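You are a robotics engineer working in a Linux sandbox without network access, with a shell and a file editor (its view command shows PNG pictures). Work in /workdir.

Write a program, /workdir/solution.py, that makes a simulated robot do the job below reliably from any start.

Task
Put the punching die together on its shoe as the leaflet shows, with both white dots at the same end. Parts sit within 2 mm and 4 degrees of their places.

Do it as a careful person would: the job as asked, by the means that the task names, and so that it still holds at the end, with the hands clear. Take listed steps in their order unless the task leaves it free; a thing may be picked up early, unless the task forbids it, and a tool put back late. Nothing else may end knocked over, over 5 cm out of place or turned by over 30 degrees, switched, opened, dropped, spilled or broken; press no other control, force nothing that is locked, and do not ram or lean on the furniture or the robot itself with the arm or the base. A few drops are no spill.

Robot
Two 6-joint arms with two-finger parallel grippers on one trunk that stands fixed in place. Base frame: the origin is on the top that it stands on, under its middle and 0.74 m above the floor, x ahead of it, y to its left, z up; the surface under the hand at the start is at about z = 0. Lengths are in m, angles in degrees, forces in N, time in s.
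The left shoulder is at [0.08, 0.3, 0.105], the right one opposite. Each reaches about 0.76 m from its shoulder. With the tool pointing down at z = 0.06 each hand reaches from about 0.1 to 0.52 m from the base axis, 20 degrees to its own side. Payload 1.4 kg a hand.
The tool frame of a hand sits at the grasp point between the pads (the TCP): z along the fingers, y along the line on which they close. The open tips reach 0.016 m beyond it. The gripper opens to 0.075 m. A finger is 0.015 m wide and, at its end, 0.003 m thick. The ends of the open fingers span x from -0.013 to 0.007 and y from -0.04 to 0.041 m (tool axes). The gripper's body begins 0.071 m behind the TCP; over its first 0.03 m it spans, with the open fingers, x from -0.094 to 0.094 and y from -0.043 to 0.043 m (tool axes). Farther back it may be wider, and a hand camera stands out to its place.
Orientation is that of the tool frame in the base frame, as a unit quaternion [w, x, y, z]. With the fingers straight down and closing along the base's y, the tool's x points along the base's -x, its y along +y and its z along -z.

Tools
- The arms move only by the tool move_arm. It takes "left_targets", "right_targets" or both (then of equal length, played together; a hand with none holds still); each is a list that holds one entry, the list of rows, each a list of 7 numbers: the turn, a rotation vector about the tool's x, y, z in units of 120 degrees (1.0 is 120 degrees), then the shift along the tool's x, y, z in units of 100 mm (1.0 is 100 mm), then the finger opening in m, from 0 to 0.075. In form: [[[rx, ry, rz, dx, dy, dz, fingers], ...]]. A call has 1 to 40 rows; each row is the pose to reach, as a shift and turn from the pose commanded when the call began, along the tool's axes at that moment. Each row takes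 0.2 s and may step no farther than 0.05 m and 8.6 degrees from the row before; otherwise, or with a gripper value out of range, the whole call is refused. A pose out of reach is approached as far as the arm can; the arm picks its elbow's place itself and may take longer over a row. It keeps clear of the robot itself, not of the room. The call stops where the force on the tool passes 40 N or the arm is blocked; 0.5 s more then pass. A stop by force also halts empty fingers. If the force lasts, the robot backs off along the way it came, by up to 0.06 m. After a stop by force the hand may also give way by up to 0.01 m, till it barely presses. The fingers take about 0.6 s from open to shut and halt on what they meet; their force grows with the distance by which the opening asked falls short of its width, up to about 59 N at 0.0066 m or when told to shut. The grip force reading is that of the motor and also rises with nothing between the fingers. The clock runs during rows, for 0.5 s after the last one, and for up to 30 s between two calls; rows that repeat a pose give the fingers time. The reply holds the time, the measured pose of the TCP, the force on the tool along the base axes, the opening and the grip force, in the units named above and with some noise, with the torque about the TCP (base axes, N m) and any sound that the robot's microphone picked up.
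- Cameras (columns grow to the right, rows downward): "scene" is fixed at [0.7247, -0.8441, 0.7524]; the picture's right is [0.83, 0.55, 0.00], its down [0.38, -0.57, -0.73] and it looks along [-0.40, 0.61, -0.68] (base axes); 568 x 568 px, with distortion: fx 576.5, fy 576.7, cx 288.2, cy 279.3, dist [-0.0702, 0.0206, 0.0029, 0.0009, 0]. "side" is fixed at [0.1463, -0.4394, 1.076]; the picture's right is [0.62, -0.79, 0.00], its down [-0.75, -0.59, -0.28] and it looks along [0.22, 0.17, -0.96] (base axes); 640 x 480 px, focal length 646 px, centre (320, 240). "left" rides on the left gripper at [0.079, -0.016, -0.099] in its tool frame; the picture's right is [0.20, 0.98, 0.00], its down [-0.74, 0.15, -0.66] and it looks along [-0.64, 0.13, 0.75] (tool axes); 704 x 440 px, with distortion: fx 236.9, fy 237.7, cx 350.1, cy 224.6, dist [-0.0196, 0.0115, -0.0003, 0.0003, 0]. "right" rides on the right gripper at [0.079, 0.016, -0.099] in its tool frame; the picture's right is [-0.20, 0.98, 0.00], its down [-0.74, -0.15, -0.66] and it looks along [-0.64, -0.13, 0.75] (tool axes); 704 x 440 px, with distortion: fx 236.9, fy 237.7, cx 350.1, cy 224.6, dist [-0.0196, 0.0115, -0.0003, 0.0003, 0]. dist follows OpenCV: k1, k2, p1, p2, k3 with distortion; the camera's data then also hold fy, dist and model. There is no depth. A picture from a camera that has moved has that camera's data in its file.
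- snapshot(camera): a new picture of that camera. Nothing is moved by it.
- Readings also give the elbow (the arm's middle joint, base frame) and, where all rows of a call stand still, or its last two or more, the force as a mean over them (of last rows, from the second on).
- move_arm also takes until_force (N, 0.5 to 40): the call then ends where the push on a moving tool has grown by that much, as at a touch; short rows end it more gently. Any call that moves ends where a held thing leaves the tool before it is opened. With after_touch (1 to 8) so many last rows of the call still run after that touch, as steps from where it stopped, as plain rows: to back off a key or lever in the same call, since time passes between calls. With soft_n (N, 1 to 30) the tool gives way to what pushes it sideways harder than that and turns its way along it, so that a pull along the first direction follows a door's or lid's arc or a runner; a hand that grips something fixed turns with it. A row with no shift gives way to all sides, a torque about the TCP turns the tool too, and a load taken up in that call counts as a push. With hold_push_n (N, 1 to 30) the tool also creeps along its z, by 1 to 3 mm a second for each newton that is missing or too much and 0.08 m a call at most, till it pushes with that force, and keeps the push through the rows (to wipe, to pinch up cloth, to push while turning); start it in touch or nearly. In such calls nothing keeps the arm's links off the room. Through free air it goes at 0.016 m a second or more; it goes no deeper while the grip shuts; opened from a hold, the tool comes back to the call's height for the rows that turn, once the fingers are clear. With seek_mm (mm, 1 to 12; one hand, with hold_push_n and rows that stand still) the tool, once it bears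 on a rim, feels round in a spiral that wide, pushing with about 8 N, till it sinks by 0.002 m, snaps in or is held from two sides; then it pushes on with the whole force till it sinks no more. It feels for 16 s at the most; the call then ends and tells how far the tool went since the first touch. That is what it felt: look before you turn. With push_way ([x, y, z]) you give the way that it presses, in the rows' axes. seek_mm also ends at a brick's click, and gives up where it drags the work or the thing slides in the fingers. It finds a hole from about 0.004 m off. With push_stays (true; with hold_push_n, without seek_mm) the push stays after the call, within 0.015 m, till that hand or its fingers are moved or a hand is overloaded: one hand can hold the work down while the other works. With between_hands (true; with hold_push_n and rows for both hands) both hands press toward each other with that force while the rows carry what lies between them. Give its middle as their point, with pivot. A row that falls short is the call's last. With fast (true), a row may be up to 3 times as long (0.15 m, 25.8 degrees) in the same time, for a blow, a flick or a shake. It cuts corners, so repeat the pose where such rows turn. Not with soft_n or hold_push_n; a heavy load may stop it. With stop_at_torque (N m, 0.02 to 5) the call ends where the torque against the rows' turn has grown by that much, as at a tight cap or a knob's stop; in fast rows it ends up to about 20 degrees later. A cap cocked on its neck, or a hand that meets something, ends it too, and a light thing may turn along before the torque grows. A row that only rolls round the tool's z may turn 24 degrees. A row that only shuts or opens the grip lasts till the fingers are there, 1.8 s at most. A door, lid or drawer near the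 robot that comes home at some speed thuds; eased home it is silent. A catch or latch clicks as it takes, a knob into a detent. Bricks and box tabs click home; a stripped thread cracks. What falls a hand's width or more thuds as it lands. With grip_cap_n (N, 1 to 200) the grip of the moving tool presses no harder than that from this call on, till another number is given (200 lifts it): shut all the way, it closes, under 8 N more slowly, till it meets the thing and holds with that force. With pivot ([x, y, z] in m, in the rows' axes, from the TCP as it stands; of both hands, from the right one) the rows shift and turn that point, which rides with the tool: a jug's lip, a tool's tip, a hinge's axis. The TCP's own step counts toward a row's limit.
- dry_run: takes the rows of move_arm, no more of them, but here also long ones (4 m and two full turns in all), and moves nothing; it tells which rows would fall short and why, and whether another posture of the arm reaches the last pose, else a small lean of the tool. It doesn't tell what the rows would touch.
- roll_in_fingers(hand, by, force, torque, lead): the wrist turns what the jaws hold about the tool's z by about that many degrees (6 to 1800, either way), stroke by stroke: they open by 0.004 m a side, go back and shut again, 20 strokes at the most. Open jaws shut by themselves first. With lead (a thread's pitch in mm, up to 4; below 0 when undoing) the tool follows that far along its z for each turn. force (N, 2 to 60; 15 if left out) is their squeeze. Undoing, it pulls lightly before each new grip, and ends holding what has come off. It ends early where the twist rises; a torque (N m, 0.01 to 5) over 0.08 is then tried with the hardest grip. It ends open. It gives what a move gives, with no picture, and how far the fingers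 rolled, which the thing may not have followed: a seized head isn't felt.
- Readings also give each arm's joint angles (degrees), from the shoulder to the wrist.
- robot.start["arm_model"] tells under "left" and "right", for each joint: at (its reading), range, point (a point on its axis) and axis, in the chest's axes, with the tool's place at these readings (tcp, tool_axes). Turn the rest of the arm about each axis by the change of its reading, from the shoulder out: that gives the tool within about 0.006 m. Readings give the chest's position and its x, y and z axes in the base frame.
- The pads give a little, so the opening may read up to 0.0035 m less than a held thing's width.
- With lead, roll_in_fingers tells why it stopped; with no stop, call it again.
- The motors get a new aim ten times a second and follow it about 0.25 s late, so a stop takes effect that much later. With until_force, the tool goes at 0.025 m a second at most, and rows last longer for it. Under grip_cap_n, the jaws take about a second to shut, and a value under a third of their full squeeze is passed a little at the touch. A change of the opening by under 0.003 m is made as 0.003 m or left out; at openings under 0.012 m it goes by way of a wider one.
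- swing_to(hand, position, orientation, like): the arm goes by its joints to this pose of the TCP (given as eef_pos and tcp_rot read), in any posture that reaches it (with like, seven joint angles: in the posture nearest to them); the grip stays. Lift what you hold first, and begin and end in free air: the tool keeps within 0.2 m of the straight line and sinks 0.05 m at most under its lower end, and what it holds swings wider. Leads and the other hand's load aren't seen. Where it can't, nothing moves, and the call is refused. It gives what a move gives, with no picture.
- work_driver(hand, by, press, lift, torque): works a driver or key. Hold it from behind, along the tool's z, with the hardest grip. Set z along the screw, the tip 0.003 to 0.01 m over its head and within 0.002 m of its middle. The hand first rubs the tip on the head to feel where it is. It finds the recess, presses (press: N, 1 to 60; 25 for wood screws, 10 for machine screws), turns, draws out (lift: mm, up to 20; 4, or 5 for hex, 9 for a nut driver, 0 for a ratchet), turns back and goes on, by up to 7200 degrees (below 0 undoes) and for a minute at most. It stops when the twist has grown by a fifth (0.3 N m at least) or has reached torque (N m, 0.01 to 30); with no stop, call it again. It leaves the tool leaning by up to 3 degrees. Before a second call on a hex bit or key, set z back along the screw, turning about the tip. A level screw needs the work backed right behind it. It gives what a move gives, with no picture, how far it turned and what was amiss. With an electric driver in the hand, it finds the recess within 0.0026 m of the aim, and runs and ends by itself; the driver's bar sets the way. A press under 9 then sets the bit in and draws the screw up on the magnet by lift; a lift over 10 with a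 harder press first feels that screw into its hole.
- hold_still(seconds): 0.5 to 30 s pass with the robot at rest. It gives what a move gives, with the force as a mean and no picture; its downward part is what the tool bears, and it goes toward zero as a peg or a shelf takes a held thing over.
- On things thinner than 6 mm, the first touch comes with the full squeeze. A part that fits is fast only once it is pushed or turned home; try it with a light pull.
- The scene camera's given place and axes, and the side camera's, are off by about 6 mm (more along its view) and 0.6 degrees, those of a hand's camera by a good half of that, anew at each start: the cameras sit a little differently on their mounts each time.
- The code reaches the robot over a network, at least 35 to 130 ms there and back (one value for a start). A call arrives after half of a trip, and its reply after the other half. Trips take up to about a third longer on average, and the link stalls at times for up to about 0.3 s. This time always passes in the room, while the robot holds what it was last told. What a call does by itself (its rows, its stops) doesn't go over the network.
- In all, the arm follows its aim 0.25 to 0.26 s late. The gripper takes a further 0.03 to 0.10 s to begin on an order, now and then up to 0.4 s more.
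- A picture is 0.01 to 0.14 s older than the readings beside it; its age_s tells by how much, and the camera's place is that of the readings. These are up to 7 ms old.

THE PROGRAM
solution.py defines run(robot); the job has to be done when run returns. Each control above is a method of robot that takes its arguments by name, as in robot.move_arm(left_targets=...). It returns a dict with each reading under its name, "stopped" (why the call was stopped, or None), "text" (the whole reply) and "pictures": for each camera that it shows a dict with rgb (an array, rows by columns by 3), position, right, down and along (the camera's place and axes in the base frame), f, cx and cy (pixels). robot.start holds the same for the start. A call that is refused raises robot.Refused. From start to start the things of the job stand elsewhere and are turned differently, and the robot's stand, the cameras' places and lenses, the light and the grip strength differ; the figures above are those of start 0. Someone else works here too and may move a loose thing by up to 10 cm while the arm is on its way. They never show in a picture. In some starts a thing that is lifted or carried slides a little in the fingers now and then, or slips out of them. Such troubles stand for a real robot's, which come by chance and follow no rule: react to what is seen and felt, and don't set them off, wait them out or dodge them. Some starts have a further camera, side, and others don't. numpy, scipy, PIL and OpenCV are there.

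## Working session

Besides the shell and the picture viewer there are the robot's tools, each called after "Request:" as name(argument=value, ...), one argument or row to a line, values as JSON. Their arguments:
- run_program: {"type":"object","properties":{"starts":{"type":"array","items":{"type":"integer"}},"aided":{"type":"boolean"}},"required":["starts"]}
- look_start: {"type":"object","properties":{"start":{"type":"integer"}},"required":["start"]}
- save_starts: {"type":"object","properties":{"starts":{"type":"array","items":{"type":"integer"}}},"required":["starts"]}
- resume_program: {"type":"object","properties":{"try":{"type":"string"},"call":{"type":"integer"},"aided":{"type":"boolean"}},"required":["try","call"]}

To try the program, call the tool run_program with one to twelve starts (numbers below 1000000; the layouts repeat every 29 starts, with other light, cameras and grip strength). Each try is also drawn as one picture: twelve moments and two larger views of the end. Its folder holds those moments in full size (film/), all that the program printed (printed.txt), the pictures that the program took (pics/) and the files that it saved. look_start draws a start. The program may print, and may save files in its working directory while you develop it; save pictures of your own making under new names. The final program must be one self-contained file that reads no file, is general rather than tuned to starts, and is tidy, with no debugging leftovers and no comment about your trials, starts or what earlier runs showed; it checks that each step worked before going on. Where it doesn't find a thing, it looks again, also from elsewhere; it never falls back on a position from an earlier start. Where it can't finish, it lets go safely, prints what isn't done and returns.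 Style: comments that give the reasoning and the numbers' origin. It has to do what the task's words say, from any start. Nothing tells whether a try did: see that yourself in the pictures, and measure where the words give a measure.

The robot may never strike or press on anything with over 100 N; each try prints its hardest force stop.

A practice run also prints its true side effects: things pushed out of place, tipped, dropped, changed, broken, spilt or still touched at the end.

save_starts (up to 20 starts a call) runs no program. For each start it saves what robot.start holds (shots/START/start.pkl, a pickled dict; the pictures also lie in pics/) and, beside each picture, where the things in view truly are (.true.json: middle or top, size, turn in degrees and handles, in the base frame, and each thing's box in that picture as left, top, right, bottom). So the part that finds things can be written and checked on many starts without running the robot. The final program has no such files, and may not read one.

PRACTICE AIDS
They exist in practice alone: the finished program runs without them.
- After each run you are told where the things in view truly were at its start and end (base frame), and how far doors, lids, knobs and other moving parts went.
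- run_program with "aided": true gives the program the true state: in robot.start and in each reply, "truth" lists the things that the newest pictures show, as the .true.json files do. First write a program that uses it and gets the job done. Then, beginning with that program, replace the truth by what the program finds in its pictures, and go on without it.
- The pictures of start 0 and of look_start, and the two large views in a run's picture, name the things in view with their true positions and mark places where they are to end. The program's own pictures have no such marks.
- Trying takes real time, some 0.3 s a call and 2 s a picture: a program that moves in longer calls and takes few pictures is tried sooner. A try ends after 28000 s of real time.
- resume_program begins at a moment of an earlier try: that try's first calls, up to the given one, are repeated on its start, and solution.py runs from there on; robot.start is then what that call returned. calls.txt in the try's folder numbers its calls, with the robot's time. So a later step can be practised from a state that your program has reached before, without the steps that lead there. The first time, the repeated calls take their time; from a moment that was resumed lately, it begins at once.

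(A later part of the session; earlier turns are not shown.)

```bash
cd /workdir && wc -l src/* && cat go.sh build.py
```

```text
   142 src/10_basics.py
    73 src/20_solids.py
   113 src/30_parts.py
   235 src/40_arm.py
   228 src/50_pictures.py
   180 src/60_fit.py
   213 src/65_find.py
   440 src/70_plan.py
   561 src/80_job.py
  2185 total
#!/bin/sh
# usage: go.sh [run dir name] [call] [until]  -> writes dev/cfg.json and builds with the dev hook
cd /workdir
printf '{"truth":%s,"resume":"/workdir/runs/%s/cp%03d.pkl","until":%s,"test":"%s"}\n' "${TRUTH:-0}" "$1" "${2:-0}" "${3:-99}" "$TEST" > dev/cfg.json
python3 build.py dev/hook.py $EXTRA
import glob,sys,re
# usage: build.py [extra dev file ...]; concatenates src/*.py (+ dev hooks) into solution.py. Without hooks the trace(...) lines are stripped.
code=''.join(open(f).read() for f in sorted(glob.glob('/workdir/src/*.py'))).rstrip()+'\n'
open('/workdir/dev/S.py','w').write(code+'\ndef trace(*a): pass\n')
if len(sys.argv)==1: code=re.sub(r'(?m)^ *trace\(.*\n','',code)
open('/workdir/solution.py','w').write(code+''.join('\n\n'+open(f).read() for f in sys.argv[1:]))
compile(open('/workdir/solution.py').read(),'solution.py','exec')
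```

```bash
cd /workdir && cat src/10_basics* src/20_solids* src/30_parts*
```

```text
import collections
import functools
import itertools

import cv2
import numpy as np
from numpy.linalg import inv as inverse
from scipy.ndimage import gaussian_filter1d
from scipy.sparse import csr_matrix
from scipy.spatial import ConvexHull
from scipy.spatial.distance import cdist
from scipy.spatial.transform import Rotation

MM = 1e-3
DEG = np.pi / 180
UP = np.array([0.0, 0.0, 1.0])


# ---------------------------------------------------------------------------
# Poses: 4 x 4 matrices. Most helpers also take stacks of them.
# ---------------------------------------------------------------------------

def shift(x, y=0.0, z=0.0):
    """A pure translation, from three numbers or from a stack of points."""
    p = np.array([x, y, z]) if np.ndim(x) == 0 else np.asarray(x)
    pose = np.zeros(p.shape[:-1] + (4, 4)) + np.eye(4)
    pose[..., :3, 3] = p
    return pose


def spin(axis, angle):
    """A pure turn about coordinate axis 0, 1 or 2."""
    i, j = (axis + 1) % 3, (axis + 2) % 3
    pose = np.zeros(np.shape(angle) + (4, 4)) + np.eye(4)
    pose[..., i, i] = pose[..., j, j] = np.cos(angle)
    pose[..., j, i] = np.sin(angle)
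    pose[..., i, j] = -np.sin(angle)
    return pose


def twist(x):
    """The pose given by a rotation vector x[:3] and a shift x[3:]."""
    x = np.asarray(x, float)
    pose = shift(x[..., 3:])
    pose[..., :3, :3] = Rotation.from_rotvec(x[..., :3].reshape(-1, 3)).as_matrix().reshape(x.shape[:-1] + (3, 3))
    return pose


def untwist(pose):
    return np.concatenate([Rotation.from_matrix(pose[..., :3, :3]).as_rotvec(), pose[..., :3, 3]], -1)


def apply(pose, points):
    """Points (n x 3, or one point) carried by a pose or by each pose of a stack."""
    points = np.asarray(points, float)
    moved = points @ np.swapaxes(pose[..., :3, :3], -1, -2)
    return moved + (pose[..., :3, 3] if points.ndim == 1 else pose[..., None, :3, 3])


def standing(x, y, yaw=0.0, z=0.0):
    return shift(x, y, z) @ spin(2, yaw)


def yaw_of(pose):
    return np.arctan2(pose[..., 1, 0], pose[..., 0, 0])


def lean_of(pose):
    return np.arccos(np.clip(pose[..., 2, 2], -1, 1))


def wrap(angle):
    return (angle + np.pi) % (2 * np.pi) - np.pi


def norm(v):
    return np.linalg.norm(v, axis=-1)


def unit(v):
    return v / np.maximum(norm(v), 1e-12)[..., None]


# ---------------------------------------------------------------------------
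# Arm kinematics. Lengths and limits are those of robot.start["arm_model"];
# the left arm is the right one's mirror image in its readings only.
# ---------------------------------------------------------------------------

SIDE = {"right": 1, "left": -1}
JOINT_AXES = (2, 1, 1, 1, 0, 2)
JOINT_STEPS = np.array([[0, 0, 0], [0.02, 0, 0], [0, 0, 0.264], [-0.06, 0, 0.245], [0, 0, 0.0739], [0, 0, 0]])
WRIST_TO_TCP = np.array([0.044, 0, 0.1664])
ELBOW_BEND = np.arctan2(0.06, 0.245)


def arm_base(hand):
    return np.array([0.06, -0.3 * SIDE[hand], 0.105])


def link_poses(hand, q):
    pose, poses = shift(arm_base(hand)), []
    for j, axis in enumerate(JOINT_AXES):
        pose = pose @ shift(JOINT_STEPS[j]) @ spin(axis, q[..., j])
        poses.append(pose)
    return poses


def forward(hand, q):
    return link_poses(hand, q)[5] @ shift(WRIST_TO_TCP)


def joints_for(hand, tool):
    """Closed-form inverse kinematics, elbow up; NaN where the pose is out of reach."""
    wrist = apply(tool, -WRIST_TO_TCP) - arm_base(hand)
    q1 = np.arctan2(wrist[..., 1], wrist[..., 0])
    m = spin(2, -q1) @ tool
    pitch = np.arctan2(m[..., 0, 2], m[..., 2, 2]) % (2 * np.pi)
    q5 = -np.arcsin(np.clip(m[..., 1, 2], -1, 1))
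    q6 = np.arctan2(m[..., 1, 0], m[..., 1, 1])
    upper, fore, last = norm(JOINT_STEPS[2:5])
    r = norm(wrist[..., :2]) - JOINT_STEPS[1, 0] - last * np.sin(pitch)
    z = wrist[..., 2] - last * np.cos(pitch)
    cosine = (r * r + z * z - upper ** 2 - fore ** 2) / (2 * upper * fore)
    bend = np.arccos(np.where(abs(cosine) < 1, cosine, np.nan))
    q2 = np.arctan2(r, z) - np.arctan2(fore * np.sin(bend), upper + fore * cosine)
    q3 = bend + ELBOW_BEND
    return np.stack([q1, q2, q3, pitch - q2 - q3, q5, q6], -1)


def jacobian(hand, q):
    """Turn and shift of the TCP (base axes) for each joint's unit turn."""
    links = link_poses(hand, q)
    tcp = apply(links[5], WRIST_TO_TCP)
    axes = np.array([link[:3, axis] for link, axis in zip(links, JOINT_AXES)])
    return np.hstack([axes, np.cross(axes, tcp - np.array([link[:3, 3] for link in links]))]).T


def tool_pose(point, heading, pitch):
    """The tool at a point with its jaws level, fingers leaning by pitch toward the heading."""
    return shift(np.asarray(point, float)) @ spin(2, heading) @ spin(1, np.pi - pitch)


# ---------------------------------------------------------------------------
# Solids: convex bodies that give edges to look for, hide other edges and
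# have to be kept clear of.
# ---------------------------------------------------------------------------

class Solid:
    def __init__(self, points, planes=None):
        self.points = np.array(points, float)
        if planes is None:
            planes = np.unique(ConvexHull(self.points).equations.round(6), axis=0)
        self.planes = planes
        self.centre = (self.points.min(0) + self.points.max(0)) / 2
        self.radius = norm(self.points - self.centre).max()

    def distance(self, points):
        """Signed distance; beside an edge or corner it errs on the short side."""
        return (points @ self.planes[:, :3].T + self.planes[:, 3]).max(-1)

    def hides(self, eye, points, grow):
        """Whether the body, grown by that much, lies between the eye and each point."""
        start = eye @ self.planes[:, :3].T + self.planes[:, 3] - grow
        rate = (points - eye) @ self.planes[:, :3].T
        t = -start / np.where(abs(rate) < 1e-12, 1e-12, rate)
        enter = np.where(rate < 0, t, 0).max(1)
        leave = np.where(rate < 0, 1, t).min(1)
        return enter < np.minimum(leave, 1)

    def edges(self, eye):
        """The outline as seen from the eye: start and end points of its pieces."""
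        ahead = unit(self.centre - eye)
        across = unit(np.cross(ahead, np.eye(3)[np.argmin(abs(ahead))]))
        rays = self.points - eye
        flat = rays @ np.array([across, np.cross(ahead, across)]).T / np.maximum(rays @ ahead, 1e-3)[:, None]
        ring = self.points[cv2.convexHull(flat.astype(np.float32), returnPoints=False)[:, 0]]
        return ring, np.roll(ring, -1, 0)


class Box(Solid):
    def __init__(self, length, width, z0, z1, x=0.0):
        self.low, self.high = np.array([x - length / 2, -width / 2, z0]), np.array([x + length / 2, width / 2, z1])
        super().__init__(list(itertools.product(*zip(self.low, self.high))))

    def distance(self, points):
        out = np.maximum(self.low - points, points - self.high)
        return norm(np.maximum(out, 0)) + np.minimum(out.max(-1), 0)

    def edges(self, eye):
        """Every edge that borders a face turned to the eye."""
        facing = np.where(self.points == self.low, eye < self.low, eye > self.high)
        pairs = [(i, i | bit) for axis, bit in enumerate((4, 2, 1)) for i in range(8)
                 if not i & bit and np.delete(facing[i], axis).any()]
        return self.points[[i for i, _ in pairs]], self.points[[j for _, j in pairs]]


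def circle(radius, z, x=0.0, y=0.0, count=48):
    a = np.arange(count) * 2 * np.pi / count
    return np.c_[x + radius * np.cos(a), y + radius * np.sin(a), np.full(count, z)]


class Cylinder(Solid):
    def __init__(self, diameter, z0, z1, bevel=0.0):
        self.r, self.z0, self.z1 = diameter / 2, z0, z1
        profile = [(self.r - bevel, z0), (self.r, z0 + bevel), (self.r, z1 - bevel), (self.r - bevel, z1)]
        sides = np.c_[circle(1, 0, count=16), np.full(16, -self.r)]
        super().__init__(np.vstack([circle(r, z) for r, z in dict.fromkeys(profile)]),
                         np.vstack([sides, [0, 0, 1, -z1], [0, 0, -1, z0]]))

    def distance(self, points):
        side = norm(points[..., :2]) - self.r
        end = np.maximum(self.z0 - points[..., 2], points[..., 2] - self.z1)
        return np.hypot(np.maximum(side, 0), np.maximum(end, 0)) + np.minimum(np.maximum(side, end), 0)


# ---------------------------------------------------------------------------
# The parts. Sizes are as measured in close pictures. A part's frame lies in
# the middle of its foot; on the plates x runs away from the white dot.
# ---------------------------------------------------------------------------

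class Kind:
    """A shape: solids, and rims (diameter, z, x, y) of the bores and dots on top of them.

    The weight (N) is that of so much steel, or as the wrist's sag under it tells.
    """

    def __init__(self, name, solids, rims=(), weight=0.5):
        self.name, self.solids, self.weight = name, solids, weight
        self.rims = [circle(d / 2 * MM, *np.multiply(place, MM)) for d, *place in rims]
        self.points = np.vstack([solid.points for solid in solids])
        self.height = self.points[:, 2].max()
        self.radius = norm(self.points[:, :2]).max()
        self.size = norm(self.points).max()
        self.round = all(isinstance(solid, Cylinder) for solid in solids)
        self.squat = self.round and self.height < 3 * self.radius  # tilted by 30 degrees, it falls back on its foot

    @property
    def lying(self):
        """A round part's pose when it has fallen over along x; a punch lies on its tip and its head."""
        head, shank = self.solids[0], self.solids[-1]
        slope = np.arctan2(head.r - shank.r, head.z0)
        return shift(-self.height / 2, 0, shank.r * np.cos(slope)) @ spin(1, np.pi / 2 - slope)


def rod(diameter, z0, z1, bevel=0.0):
    return Cylinder(diameter * MM, z0 * MM, z1 * MM, bevel * MM)


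def slab(length, width, thickness):
    return Box(length * MM, width * MM, 0, thickness * MM)


SHOE = Kind("shoe", [slab(196, 90, 24)],
            [(16.2, 24, -74, 0), (16.2, 24, 74, 0), (22.2, 24, -25, 0), (28.2, 24, 25, 0), (8, 24, -50, -28.6)])
STRIPPER = Kind("stripper plate", [slab(180, 36, 11)],
                [(16.5, 11, -74, 0), (16.5, 11, 74, 0), (21, 11, -25, 0), (27, 11, 25, 0), (8, 11, -50, -11)], 4.8)
TOP_PLATE = Kind("top plate", [slab(184, 44, 18), rod(20, 18, 45.5)], [(16.7, 18, -74, 0), (16.7, 18, 74, 0)], 3.7)
PILLAR = Kind("pillar", [rod(15.9, 0, 112, 1)], weight=1.7)
COLLAR = Kind("collar", [rod(28, 0, 14, 0.8)], [(17, 13.5)])
SMALL_BUTTON = Kind("small button", [rod(21.8, 0, 28, 1)], [(8.6, 27)])
LARGE_BUTTON = Kind("large button", [rod(27.6, 0, 28, 1)], [(13.7, 27)])
RED_SPRING = Kind("red spring", [rod(20, 0, 28, 0.5)], [(9.8, 28)])
YELLOW_SPRING = Kind("yellow spring", [rod(26, 0, 28, 0.5)], [(14.7, 28)])
SMALL_PUNCH = Kind("small punch", [rod(18, 36, 46), rod(8, 0, 36)])
LARGE_PUNCH = Kind("large punch", [rod(24, 36, 46), rod(13, 0, 36)])
RACK = Kind("rack", [slab(222, 48, 25)], [(17, 25, -85, 0), (17, 25, -28.3, 0), (9.5, 25, 28.3, 0), (14.5, 25, 85, 0)])
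# The leaflet leans back by 30 degrees on an easel; its face looks along -y.
LEAFLET_FACE = np.array([(-210, -96, 0), (210, -96, 0), (210, 54, 265), (-210, 54, 265)]) * MM
LEAFLET = Kind("leaflet", [Solid(np.vstack([LEAFLET_FACE, LEAFLET_FACE + [0, MM, 0]]))])
EASEL = Kind("easel", [Solid(np.vstack([LEAFLET_FACE, LEAFLET_FACE[:2] * [1, -1, 1]]))])
DOTS = {SHOE: SHOE.rims[-1].mean(0), STRIPPER: STRIPPER.rims[-1].mean(0)}


class Thing:
    def __init__(self, kind, pose):
        self.kind, self.pose = kind, pose
        self.doubted = 0  # how often it has been looked for and found where it was thought to be

    @property
    def middle(self):
        return apply(self.pose, self.kind.height / 2 * UP)

    @property
    def fallen(self):
        return lean_of(self.pose) > 45 * DEG

    @property
    def ground(self):
        """A level frame on the bench under its middle."""
        return shift(self.middle * [1, 1, 0])

    @property
    def directed(self):
        """Whether it matters how it is turned on the bench."""
        return self.fallen or not self.kind.round

    def distance(self, points):
        local = apply(inverse(self.pose), points)
        return np.min([solid.distance(local) for solid in self.kind.solids], 0)

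    def hides(self, eye, points, grow):
        back = inverse(self.pose)
        eye, points = apply(back, eye), apply(back, points)
        return np.any([solid.hides(eye, points, grow) for solid in self.kind.solids], 0)


# ---------------------------------------------------------------------------
# The gripper, in its tool frame, as measured in pictures of it (mm).
# ---------------------------------------------------------------------------

OPEN = 0.075
# A finger's corners: x, distance outward from its pad, z.
FINGER = np.array([(7, 0, 16), (7, 3, 16), (-3, 0, 16), (-3, 3, 16), (7, 8, -8), (-26, 0, -8), (7, 26, -48),
                   (-62, 0, -50), (-62, 26, -50), (7, 0, -68), (7, 26, -68), (-62, 0, -68), (-62, 26, -68)]) * MM
FINGERTIP = np.array([6, 1.5, 15.5]) * MM
GRIPPER_BODY = Box(0.086, 0.09, -0.115, -0.062, x=-0.044)


def on_both_fingers(points, opening):
    points = np.atleast_2d(points) + [0, opening / 2, 0]
    return points, points * [1, -1, 1]


@functools.lru_cache(maxsize=None)
def gripper_shape(opening):
    return Kind("gripper", [GRIPPER_BODY] + [Solid(corners) for corners in on_both_fingers(FINGER, opening)])
```

```bash
cd /workdir && cat src/40_arm* src/50_pictures*
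```

```text
# ---------------------------------------------------------------------------
# One arm: what its readings mean, and how to bring it where it should be.
# ---------------------------------------------------------------------------

class Trouble(Exception):
    """A step did not go as planned; the message says what was seen or felt."""


class Hopeless(Exception):
    """The job cannot be finished."""


# Friction holds each joint back like a dead band, of these half-widths in the readings of a reversal.
PLAY = np.array([0.06, 0.22, 0.17, 0.5, 0.3, 0.4]) * DEG
SCATTER = np.array([0.3, 0.6, 1.1, 0.8, 0.5, 0.5]) * DEG  # how far the same move differs from one time to the next
STIFFNESS = np.array([430, 430, 430, 15, 15, 15])  # N m per radian by which a joint's command is ahead of its reading
FLEX = MM / 6  # per newton, the links bend by this much more than the readings tell
HARDEST_PUSH = 32  # N, as read: a push fit takes up to 25, friction up to 6, and at 40 the robot stops
RUN_UP = np.array([0.25, 0.4, 0.7, 0.6, 0.4, 0.5]) * DEG  # a turn that surely takes up a joint's play
WRIST_LAG = np.array([0, 0, 0, 0.6, 0.6, 0.6])  # in rows: the wrist settles about 0.12 s later than the arm
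# Joint ranges less 3 degrees, by which a command may run ahead. The elbow is straight at 14 degrees.
LOWEST = np.array([-140, -85, 22, -85, -85, -115]) * DEG
HIGHEST = np.array([140, 115, 170, 85.5, 85, 115]) * DEG
FOLDED = np.array([0, -15, 82, 81, 0, 0]) * DEG  # the hand is 0.27 m up and within 0.29 m of its base
PAD = np.array([2, 0, 12]) * MM  # a point near the fingertip that has pad all round it
# An arm's errors: six joint offsets, the sag of joints 2 to 4 under a unit of gravity_loads, and the turn
# and shift of its camera's mount and of its base. Spreads and usual values are as calibrations give them.
OFFSETS, SAG, MOUNT, BASE = slice(0, 6), slice(6, 9), slice(9, 15), slice(15, 21)
ERROR_SPREAD = np.r_[np.array([0.5, 1, 1, 3, 3, 3, 0.3, 0.3, 0.4, 0.4, 0.4, 0.4]) * DEG, np.array([4, 4, 7]) * MM,
                     np.array([0.3, 0.7, 0.1]) * DEG, np.array([8, 5, 3]) * MM]
USUAL_ERRORS = np.r_[np.zeros(6), np.array([0.25, 0.15, 0.95]) * DEG, np.zeros(7), -0.8 * DEG, np.zeros(4)]
ROW_SHIFT, ROW_TURN = 0.046, 8 * DEG  # a row may step 0.05 m and 8.6 degrees
TRAVEL_STEP = 0.035


def gravity_loads(q):
    """The arm's own weight on joints 2 to 4, roughly in proportion to the links' masses."""
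    wrist = 0.5 * np.sin(q[..., 1] + q[..., 2] + q[..., 3])
    elbow = wrist + np.sin(q[..., 1] + q[..., 2] - ELBOW_BEND)
    zero = np.zeros_like(wrist)
    return np.stack([zero, elbow + 1.2 * np.sin(q[..., 1]), elbow, wrist, zero, zero], -1)


def joint_errors(q, errors):
    """True minus read joint angles."""
    return errors[OFFSETS] + gravity_loads(q) * np.r_[0, errors[SAG], 0, 0]


def base_error(hand, errors):
    return shift(arm_base(hand)) @ twist(errors[BASE]) @ shift(-arm_base(hand))


def true_tool(hand, q, errors):
    return base_error(hand, errors) @ forward(hand, q + joint_errors(q, errors))


def pose_from_axes(axes, position):
    pose = shift(np.array(position, float))
    pose[:3, :3] = Rotation.from_matrix(np.transpose(axes)).as_matrix()
    return pose


def given_camera_pose(data):
    return pose_from_axes([data["right"], data["down"], data["along"]], data["position"])


class Arm:
    def __init__(self, robot, hand):
        self.robot, self.hand = robot, hand
        model = robot.start["arm_model"][hand]
        tool = pose_from_axes(model["tool_axes"], np.add(model["tcp"], [0, 0, arm_base(hand)[2]]))
        self.given_mount = inverse(tool) @ given_camera_pose(robot.start["pictures"][hand])
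        self.errors = USUAL_ERRORS.copy()
        self.local = np.eye(4)  # what the latest picture shows beyond these errors
        self.q = joints_for(hand, tool)
        self.aim = self.q.copy()  # the commanded pose, as joint angles
        self.goal = self.q.copy()  # the readings that this command was meant to give
        self.way = np.zeros(6)  # the sense in which each joint turned last
        self.bias = np.zeros(6)  # command minus reading, apart from friction and load
        self.opening = self.width = OPEN
        self.force = 0.0
        self.held = None  # the thing in the fingers
        self.in_hand = None  # and its pose in the tool frame
        self.parked = FOLDED - [25 * DEG * SIDE[hand], 0, 0, 0, 0, 0]  # turned away from the other arm

    @property
    def mount(self):
        return self.given_mount @ twist(self.errors[MOUNT])

    @property
    def pose(self):
        return self.pose_at(self.q)

    def pose_at(self, q):
        """Where the tool truly is at these readings."""
        return self.local @ true_tool(self.hand, q, self.errors)

    def joints_at(self, pose):
        true = joints_for(self.hand, inverse(self.local @ base_error(self.hand, self.errors)) @ pose)
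        return true - joint_errors(true - self.errors[OFFSETS], self.errors)

    def read(self, reply):
        """The position is read more finely than the joints, so they are worked out from it."""
        w, x, y, z = reply[self.hand + "_tcp_rot"]
        tool = shift(np.array(reply[self.hand + "_eef_pos"], float))
        tool[:3, :3] = Rotation.from_quat([x, y, z, w]).as_matrix()
        a, s = reply[self.hand + "_joint angles"], SIDE[self.hand]
        coarse = np.array([a[0] * s, a[1], a[3], a[4], (a[5] - 90) * s, a[6] * s]) * DEG
        have = forward(self.hand, coarse)
        miss = np.r_[untwist(tool @ inverse(have))[:3], tool[:3, 3] - have[:3, 3]]
        weight = 1 / np.repeat([0.07 * DEG, 0.08 * MM], 3)
        rows = np.vstack([jacobian(self.hand, coarse) * weight[:, None], np.eye(6) / (0.04 * DEG)])
        self.q = coarse + np.linalg.lstsq(rows, np.r_[miss * weight, np.zeros(6)], rcond=None)[0]
        self.width, self.force = reply[self.hand + "_width"], norm(reply[self.hand + "_wrist_force"])
        if self.held:
            self.held.pose = self.pose @ self.in_hand

    def lead_for(self, q, point, force):
        """How far the command has to be ahead of the joints for a point of the tool to press straight down."""
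        lever = forward(self.hand, q)[:3, :3] @ point
        return -force * np.r_[np.cross(lever, UP), UP] @ jacobian(self.hand, q) / STIFFNESS

    def rows_between(self, a, b, step, turn):
        tools = forward(self.hand, np.linspace(a, b, 9))
        moves = untwist(inverse(tools[:-1]) @ tools[1:])
        return int(max(8 * norm(moves[:, 3:]).max() / step, 8 * norm(moves[:, :3]).max() / turn) * 0.999) + 1

    def play(self, aims, **options):
        """Sends joint aims as rows; 22 rows at most turn the tool by less than half a turn."""
        aims = np.vstack([np.linspace(a, b, self.rows_between(a, b, ROW_SHIFT, ROW_TURN) + 1)[1:]
                          for a, b in zip([self.aim] + list(aims), aims)])
        for first in range(0, len(aims), 22):
            chunk = aims[first:first + 22]
            steps = untwist(inverse(forward(self.hand, self.aim)) @ forward(self.hand, chunk))
            rows = np.c_[steps[:, :3] / (120 * DEG), steps[:, 3:] / 0.1, np.full(len(chunk), self.opening)]
            try:
                reply = self.robot.move_arm(**{self.hand + "_targets": [rows.tolist()]}, **options)
            except self.robot.Refused as refusal:
                self.goal = self.q.copy()
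                raise Trouble(f"a move was refused: {refusal}") from refusal
            self.read(reply)
            if reply["stopped"]:
                # After a stop the command is the measured pose.
                self.aim, self.goal = self.q.copy(), self.q.copy()
                self.way, self.bias = np.zeros(6), np.zeros(6)
                raise Trouble(reply["stopped"])
            self.aim = chunk[-1]

    def follow(self, goals, step=TRAVEL_STEP, rest=2, free=True):
        """Goes through these readings, with each joint's command ahead by its friction, its lag and its load.

        In free air what is left over is allowed for from then on; of mere scatter, only a third.
        """
        path, ways, turning_from = [self.goal], [], self.q if free else self.goal
        for goal in goals:
            change = goal - turning_from
            self.way = np.where(abs(change) > 0.004 * DEG, np.sign(change), self.way)
            count = self.rows_between(path[-1], goal, step, 0.8 * ROW_TURN)
            shares = np.linspace(0, 1, count + 1)[1:]
            if count > 2:  # short steps at both ends keep the load from swinging
                shares = np.r_[shares[0] / 3, shares[:-1], 1 - shares[0] / 3, 1]
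            path += list(path[-1] + (goal - path[-1]) * shares[:, None])
            ways += [self.way] * len(shares)
            turning_from = goal
        self.goal = path[-1]
        path, ways = np.array(path + path[-1:] * rest), np.array(ways + ways[-1:] * rest)
        aims = path[1:] + self.bias + PLAY * ways + WRIST_LAG * np.gradient(path, axis=0)[1:]
        if self.held:
            middle = apply(self.in_hand, self.held.kind.height / 2 * UP)
            aims -= [self.lead_for(q, middle, self.held.kind.weight) for q in path[1:]]
        self.play(aims)
        if free:
            miss = self.goal - self.q
            self.bias = np.clip(self.bias + miss - 0.65 * np.clip(miss, -SCATTER, SCATTER), -6 * DEG, 6 * DEG)

    def reach(self, poses):
        goals = self.joints_at(poses)
        if not ((goals > LOWEST - 2 * DEG) & (goals < HIGHEST + 2 * DEG)).all():
            raise Trouble(f"out of the {self.hand} arm's reach")
        return goals

    def glide(self, pose, step=0.012, rest=2, free=True):
        """Goes straight to a pose close by, by that step a row."""
        start = self.pose_at(self.goal)
        move = untwist(inverse(start) @ pose)
        shares = np.linspace(0, 1, int(norm(move[3:]) / step) + 2)[1:]
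        self.follow(self.reach(start @ twist(shares[:, None] * move)), 2 * step, rest, free)
        trace("steer", self, pose, free)

    def come_down(self, pose, height=6 * MM):
        """Reaches a pose from above, with every joint already turning as it will on the way farther down.

        Small corrections drown in the joints' play. Made again from above, the same way repeats to a millimetre.
        """
        goal, above, below = self.reach(shift(np.outer([0, height, -3 * MM], UP)) @ pose)
        way = np.where(below < goal, -1, 1)
        start = goal - way * np.maximum((goal - above) * way, RUN_UP)
        self.follow([start, start, (start + 2 * goal) / 3, goal], 0.012, rest=3)
        trace("down", self, pose, True)

    def press(self, point, force):
        """Presses straight down with a point of the tool; gives that point's height.

        A command that merely lies deeper would not do: the soft wrist gives way, and the push turns sideways.
        """
        aim = self.q + self.bias + self.lead_for(self.q, point, force)
        self.play([(self.aim + aim) / 2, aim, aim, aim])
        self.goal = self.q.copy()
        trace("press", self, point, force)
        return apply(self.pose, point)[2] + force * FLEX

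    def relax(self):
        """Takes all force off what the tool touches, so that nothing springs away when the fingers open."""
        for _ in range(2):
            self.press(PAD, -1)

    def press_home(self, point, height):
        """Presses no harder than it takes to keep the point going, until it has stopped at that height."""
        force, before = 14, np.inf
        for _ in range(20):
            now = self.press(point, force)
            if now > before - MM:
                if now < height + 0.5 * MM or self.force > HARDEST_PUSH or force > 1.4 * HARDEST_PUSH:
                    break
                force += 4
            before = now
        self.press(point, force / 2)
        self.relax()

    def set_opening(self, opening, squeeze=200):
        """The squeeze (N) is the fingers' full one unless it is given."""
        self.opening = float(np.clip(opening, 0, OPEN))
        self.play([self.aim] * (4 if squeeze == 200 else 7), grip_cap_n=squeeze)


# ---------------------------------------------------------------------------
# Pictures, and the calibration of the arms from the grain of the bench top.
# ---------------------------------------------------------------------------

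GAMMA = 2.2
SIFT = cv2.SIFT_create(1200, contrastThreshold=0.01, edgeThreshold=12)


def tints(rgb):
    """Log brightness, red over green, and green over blue."""
    level = np.log(rgb + 4)
    return level @ np.array([[1 / 3, 1, 0], [1 / 3, -1, 1], [1 / 3, 0, -1]], np.float32)


class Picture:
    def __init__(self, arm, data):
        self.arm, self.rgb = arm, data["rgb"]
        self.focal = np.array([data["f"], data.get("fy", data["f"])])
        self.centre = np.array([data["cx"], data["cy"]]) - 0.5  # pixel middles lie on whole numbers here
        self.dist = np.array(data.get("dist", np.zeros(5)), float)
        self.q = joints_for(arm.hand, given_camera_pose(data) @ inverse(arm.given_mount))
        if np.isnan(self.q).any():
            self.q = arm.q
        self.pose = arm.pose_at(self.q) @ arm.mount
        self.width = arm.width
        self.own = np.zeros(6)  # this picture's turn and shift beyond the arm's errors

    @property
    def eye(self):
        return self.pose[:3, 3]

    @property
    def tool(self):
        return self.pose @ inverse(self.arm.mount)

    @property
    def gripper(self):
        return Thing(gripper_shape(self.width), self.tool)

    def project(self, points, pose=None):
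        """Pixels of points; those behind the camera land far outside the picture."""
        pose = self.pose if pose is None else pose
        local = (points - pose[:3, 3]) @ pose[:3, :3]
        ahead = local[..., 2] > 0.005
        depth = np.where(ahead, local[..., 2], 1)
        a, b = np.where(ahead, local[..., 0] / depth, 9), local[..., 1] / depth
        k1, k2, p1, p2, k3 = self.dist
        r = np.minimum(a * a + b * b, 4)
        gain = 1 + r * (k1 + r * (k2 + r * k3))
        return np.stack([a * gain + 2 * p1 * a * b + p2 * (r + 2 * a * a),
                         b * gain + p1 * (r + 2 * b * b) + 2 * p2 * a * b], -1) * self.focal + self.centre

    def rays(self, pixels):
        """Directions in the camera's frame, scaled to a depth of 1."""
        matrix = np.array([[self.focal[0], 0, self.centre[0]], [0, self.focal[1], self.centre[1]], [0, 0, 1]])
        flat = cv2.undistortPoints(np.asarray(pixels, float).reshape(-1, 1, 2), matrix, self.dist)[:, 0]
        return np.c_[flat, np.ones(len(flat))]

    def inside(self, pixels, margin=0):
        size = np.array(self.rgb.shape[1::-1])
        return ((pixels >= margin) & (pixels <= size - 1 - margin)).all(-1)

    @staticmethod
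    def sample(image, pixels):
        return cv2.remap(image, pixels.astype(np.float32), None, cv2.INTER_LINEAR)

    def clear_of_gripper(self):
        mask = np.ones(self.rgb.shape[:2], np.uint8)
        for solid in gripper_shape(self.width).solids:
            outline = cv2.convexHull(self.project(solid.points, self.arm.mount).astype(np.int32))
            cv2.fillConvexPoly(mask, outline, 0)
        return cv2.erode(mask, np.ones((5, 5), np.uint8))

    def tints_beside_wood(self):
        """Tints as differences from the bench's wood, which takes out the light and the camera's cast."""
        tint = tints(self.rgb.astype(np.float32))
        rows, columns = np.mgrid[4:tint.shape[0]:8, 4:tint.shape[1]:8].reshape(2, -1)
        looks_down = self.rays(np.c_[columns, rows]) @ self.pose[2, :3] < -0.4
        some = tint[rows, columns][looks_down]
        woody = some[(abs(some[:, 1] - 0.22) < 0.17) & (abs(some[:, 2] - 0.42) < 0.27) & (some[:, 0] > 3.8)]
        return tint - (np.median(woody, 0) if len(woody) > 20 else np.float32([4.8, 0.2, 0.4]))

    def wood(self):
        tint = cv2.GaussianBlur(self.tints_beside_wood(), (0, 0), 1)
        return ((abs(tint) < [0.7, 0.05, 0.11]).all(-1) & (self.clear_of_gripper() > 0)).astype(np.float32)

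    def find_grain(self):
        """Features of the wood, taken in a view from straight above so that all pictures agree."""
        height = self.eye[2]
        self.cell, half = max(height / 300, 0.7 * MM), 300
        middle = self.eye[:2] + self.pose[:2, 2] * height
        steps = np.arange(-half, half) * self.cell
        spots = np.stack(np.broadcast_arrays(middle[0] + steps[:, None], middle[1] + steps, 0.0), -1)
        pixels = self.project(spots)
        valid = ((self.sample(self.wood(), pixels) > 0.99) & (norm(spots - self.eye) < 2.4 * height)).astype(np.float32)
        grey = np.log(self.sample(self.rgb.mean(2, dtype=np.float32), pixels) + 4)
        shade = cv2.GaussianBlur(grey * valid, (0, 0), 12) / (cv2.GaussianBlur(valid, (0, 0), 12) + 1e-6)
        view = np.clip(128 + 700 * (grey - shade) * valid, 0, 255).astype(np.uint8)
        found = SIFT.detect(view, cv2.erode(valid.astype(np.uint8), np.ones((11, 11), np.uint8)))
        found = [cv2.KeyPoint(*k.pt, k.size, 0, k.response, k.octave)
                 for k in {k.pt: k for k in found if k.size < 14}.values()]
        self.grain = np.zeros((0, 3))
        if len(found) >= 10:
            found, marks = SIFT.compute(view, found)
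            cells = np.array([k.pt[::-1] for k in found]) - 0.25 - half
            self.grain = np.c_[middle + cells * self.cell, np.zeros(len(cells))]
            self.grain_marks = np.sqrt(marks / (marks.sum(1, keepdims=True) + 1e-6))
            self.grain_rays = self.rays(self.project(self.grain))


def shared_grain(a, b, slack):
    """Rays of the same spots of grain in two pictures whose poses may be off by the slack (m)."""
    if not len(a.grain) or not len(b.grain):
        return None
    alike = np.where(cdist(a.grain, b.grain) < slack, a.grain_marks @ b.grain_marks.T, 0)
    partner = alike.argmax(1)
    second, best = np.partition(alike, -2, 1)[:, -2:].T
    mine = np.flatnonzero((best > 0.85) & (1 - best < 0.7 * (1 - second))
                          & (alike.argmax(0)[partner] == np.arange(len(partner))))
    if len(mine) < 10:
        return None
    theirs = partner[mine]
    agree = cv2.findHomography(a.grain[mine, :2], b.grain[theirs, :2], cv2.RANSAC, 1.5 * max(a.cell, b.cell))[1]
    if agree is None or agree.sum() < 10:
        return None
    keep = np.flatnonzero(agree)
    keep = keep[::1 + len(keep) // 80]
    return a.grain_rays[mine[keep]], b.grain_rays[theirs[keep]]


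def fingertip_pixels(pictures):
    """The tips of the open fingers. The brightest of all pictures shows them dark on a light ground."""
    first = pictures[0]
    light = np.sort([(p.rgb.mean(2) / 255) ** GAMMA for p in pictures], 0)[-2]
    light = np.minimum(light, np.percentile(light[:len(light) // 2], 30))  # an even ground, as light as the wood
    tips = []
    for tip in on_both_fingers(FINGERTIP, first.width):
        left, top = first.project(tip[0], first.arm.mount).astype(int) - 26
        patch = cv2.resize(light[top:top + 74, left:left + 52], None, fx=4, fy=4, interpolation=cv2.INTER_CUBIC)
        dark = patch < (np.median(patch[:40]) + np.percentile(patch[-60:], 10)) / 2
        labels = cv2.connectedComponents(dark.astype(np.uint8))[1]
        rows, columns = np.nonzero(labels == np.bincount(labels[-8:][dark[-8:]], minlength=1).argmax())
        if rows.min() > 3:
            end = rows < rows.min() + 6
            tips.append((tip[0], np.array([left + (columns[end].mean() + 0.5) / 4, top + rows.min() / 4]) - 0.5))
    return tips


class Calibration:
    """Finds both arms' errors by making all pictures agree on where the grain lies."""
    OWN_SPREAD = np.repeat([0.15 * DEG, 0.6 * MM], 3)  # what such fits leave over from pose to pose

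    def __init__(self, arms):
        self.arms, self.pictures, self.links, self.tips = list(arms), [], [], []

    def add(self, picture, slack, most=20):
        picture.find_grain()
        if len(picture.grain):
            middle = picture.grain.mean(0)
            shared = [np.sum(norm(p.grain - middle) < 0.15) for p in self.pictures]
            for other in np.argsort(shared)[::-1][:most]:
                # The lower picture is the sharper one, so its spots are carried into the other.
                pair = sorted([(other, self.pictures[other]), (len(self.pictures), picture)], key=lambda p: p[1].eye[2])
                rays = shared_grain(pair[0][1], pair[1][1], slack) if shared[other] else None
                if rays:
                    self.links.append(np.c_[np.tile([pair[0][0], pair[1][0]], (len(rays[0]), 1)), rays[0], rays[1]])
        self.pictures.append(picture)

    def cameras(self, errors):
        poses = np.zeros((len(self.pictures), 4, 4))
        for arm, mine in zip(self.arms, errors.reshape(2, -1)):
            which = [i for i, p in enumerate(self.pictures) if p.arm is arm]
            q = np.array([self.pictures[i].q for i in which]).reshape(-1, 6)
            poses[which] = true_tool(arm.hand, q, mine) @ arm.given_mount @ twist(mine[MOUNT])
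        return poses

    def grain_equations(self, cameras, tolerance):
        """Normal equations in each camera's own turn and shift, from misses in pixels."""
        links = np.vstack(self.links)
        i, j, from_i, from_j = links[:, 0].astype(int), links[:, 1].astype(int), links[:, 2:5], links[:, 5:]
        turn_i, turn_j, focal = cameras[i, :3, :3], cameras[j, :3, :3], self.pictures[0].focal[0]
        ray = np.einsum("nab,nb->na", turn_i, from_i)
        length = -cameras[i, 2, 3] / ray[:, 2]
        seen = np.einsum("nba,nb->na", turn_j, cameras[i, :3, 3] + ray * length[:, None] - cameras[j, :3, 3])
        flat = seen[:, :2] / seen[:, 2:]
        miss = (flat - from_j[:, :2]) * focal
        by_seen = np.concatenate([np.tile(np.eye(2), (len(i), 1, 1)), -flat[..., None]], 2) * focal / seen[:, 2:, None]
        along_ray = np.eye(3) - ray[:, :, None] * UP / ray[:, 2:, None]
        by_spot = by_seen @ np.swapaxes(turn_j, 1, 2) @ along_ray @ turn_i
        slopes = np.concatenate([np.cross((from_i * length[:, None])[:, None], by_spot), by_spot,
                                 np.cross(by_seen, seen[:, None]), -by_seen], 2)
        weight = 1 / np.sqrt(1 + (miss ** 2).sum(1) / tolerance ** 2) / 0.7
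        columns = np.c_[6 * i[:, None] + np.arange(6), 6 * j[:, None] + np.arange(6)]
        matrix = csr_matrix(((slopes * weight[:, None, None]).ravel(),
                             (np.repeat(np.arange(2 * len(i)), 12), np.repeat(columns, 2, 0).ravel())),
                            shape=(2 * len(i), 6 * len(cameras)))
        self.miss = np.median(norm(miss))
        return (matrix.T @ matrix).toarray(), matrix.T @ (miss * weight[:, None]).ravel()

    def tip_misses(self, errors):
        mounts = {arm: arm.given_mount @ twist(mine[MOUNT]) for arm, mine in zip(self.arms, errors.reshape(2, -1))}
        return np.ravel([p.project(tip, mounts[p.arm]) - pixel for p, tip, pixel in self.tips]) / 0.3

    def solve(self, tolerances):
        """Gauss-Newton steps that trust misses up to each of the tolerances (pixels) in turn."""
        count = 2 * len(USUAL_ERRORS)
        x = np.concatenate([arm.errors for arm in self.arms] + [p.own for p in self.pictures])
        usual = np.r_[USUAL_ERRORS, USUAL_ERRORS, np.zeros(len(x) - count)]
        spread = np.r_[ERROR_SPREAD, ERROR_SPREAD, np.tile(self.OWN_SPREAD, len(self.pictures))]
        nudges = np.eye(count) * 1e-6
        for tolerance in tolerances if self.links else ():
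            errors, cameras = x[:count], self.cameras(x[:count])
            matrix, pull = self.grain_equations(cameras @ twist(x[count:].reshape(-1, 6)), tolerance)
            moved = np.array([inverse(cameras) @ self.cameras(errors + nudge) for nudge in nudges])
            chain = np.c_[moved[..., [2, 0, 1, 0, 1, 2], [1, 2, 0, 3, 3, 3]].reshape(count, -1).T * 1e6, np.eye(len(pull))]
            matrix, pull = chain.T @ matrix @ chain + np.diag(spread ** -2), chain.T @ pull + (x - usual) / spread ** 2
            tips = self.tip_misses(errors)
            slopes = np.array([self.tip_misses(errors + nudge) - tips for nudge in nudges]) * 1e6
            matrix[:count, :count] += slopes @ slopes.T
            pull[:count] += slopes @ tips
            x = x - np.linalg.solve(matrix, pull)
        for arm, mine in zip(self.arms, x[:count].reshape(2, -1)):
            arm.errors = mine
        for picture, camera, own in zip(self.pictures, self.cameras(x[:count]), x[count:].reshape(-1, 6)):
            picture.own, picture.pose = own, camera @ twist(own)
            picture.arm.local = picture.pose @ inverse(camera)
```

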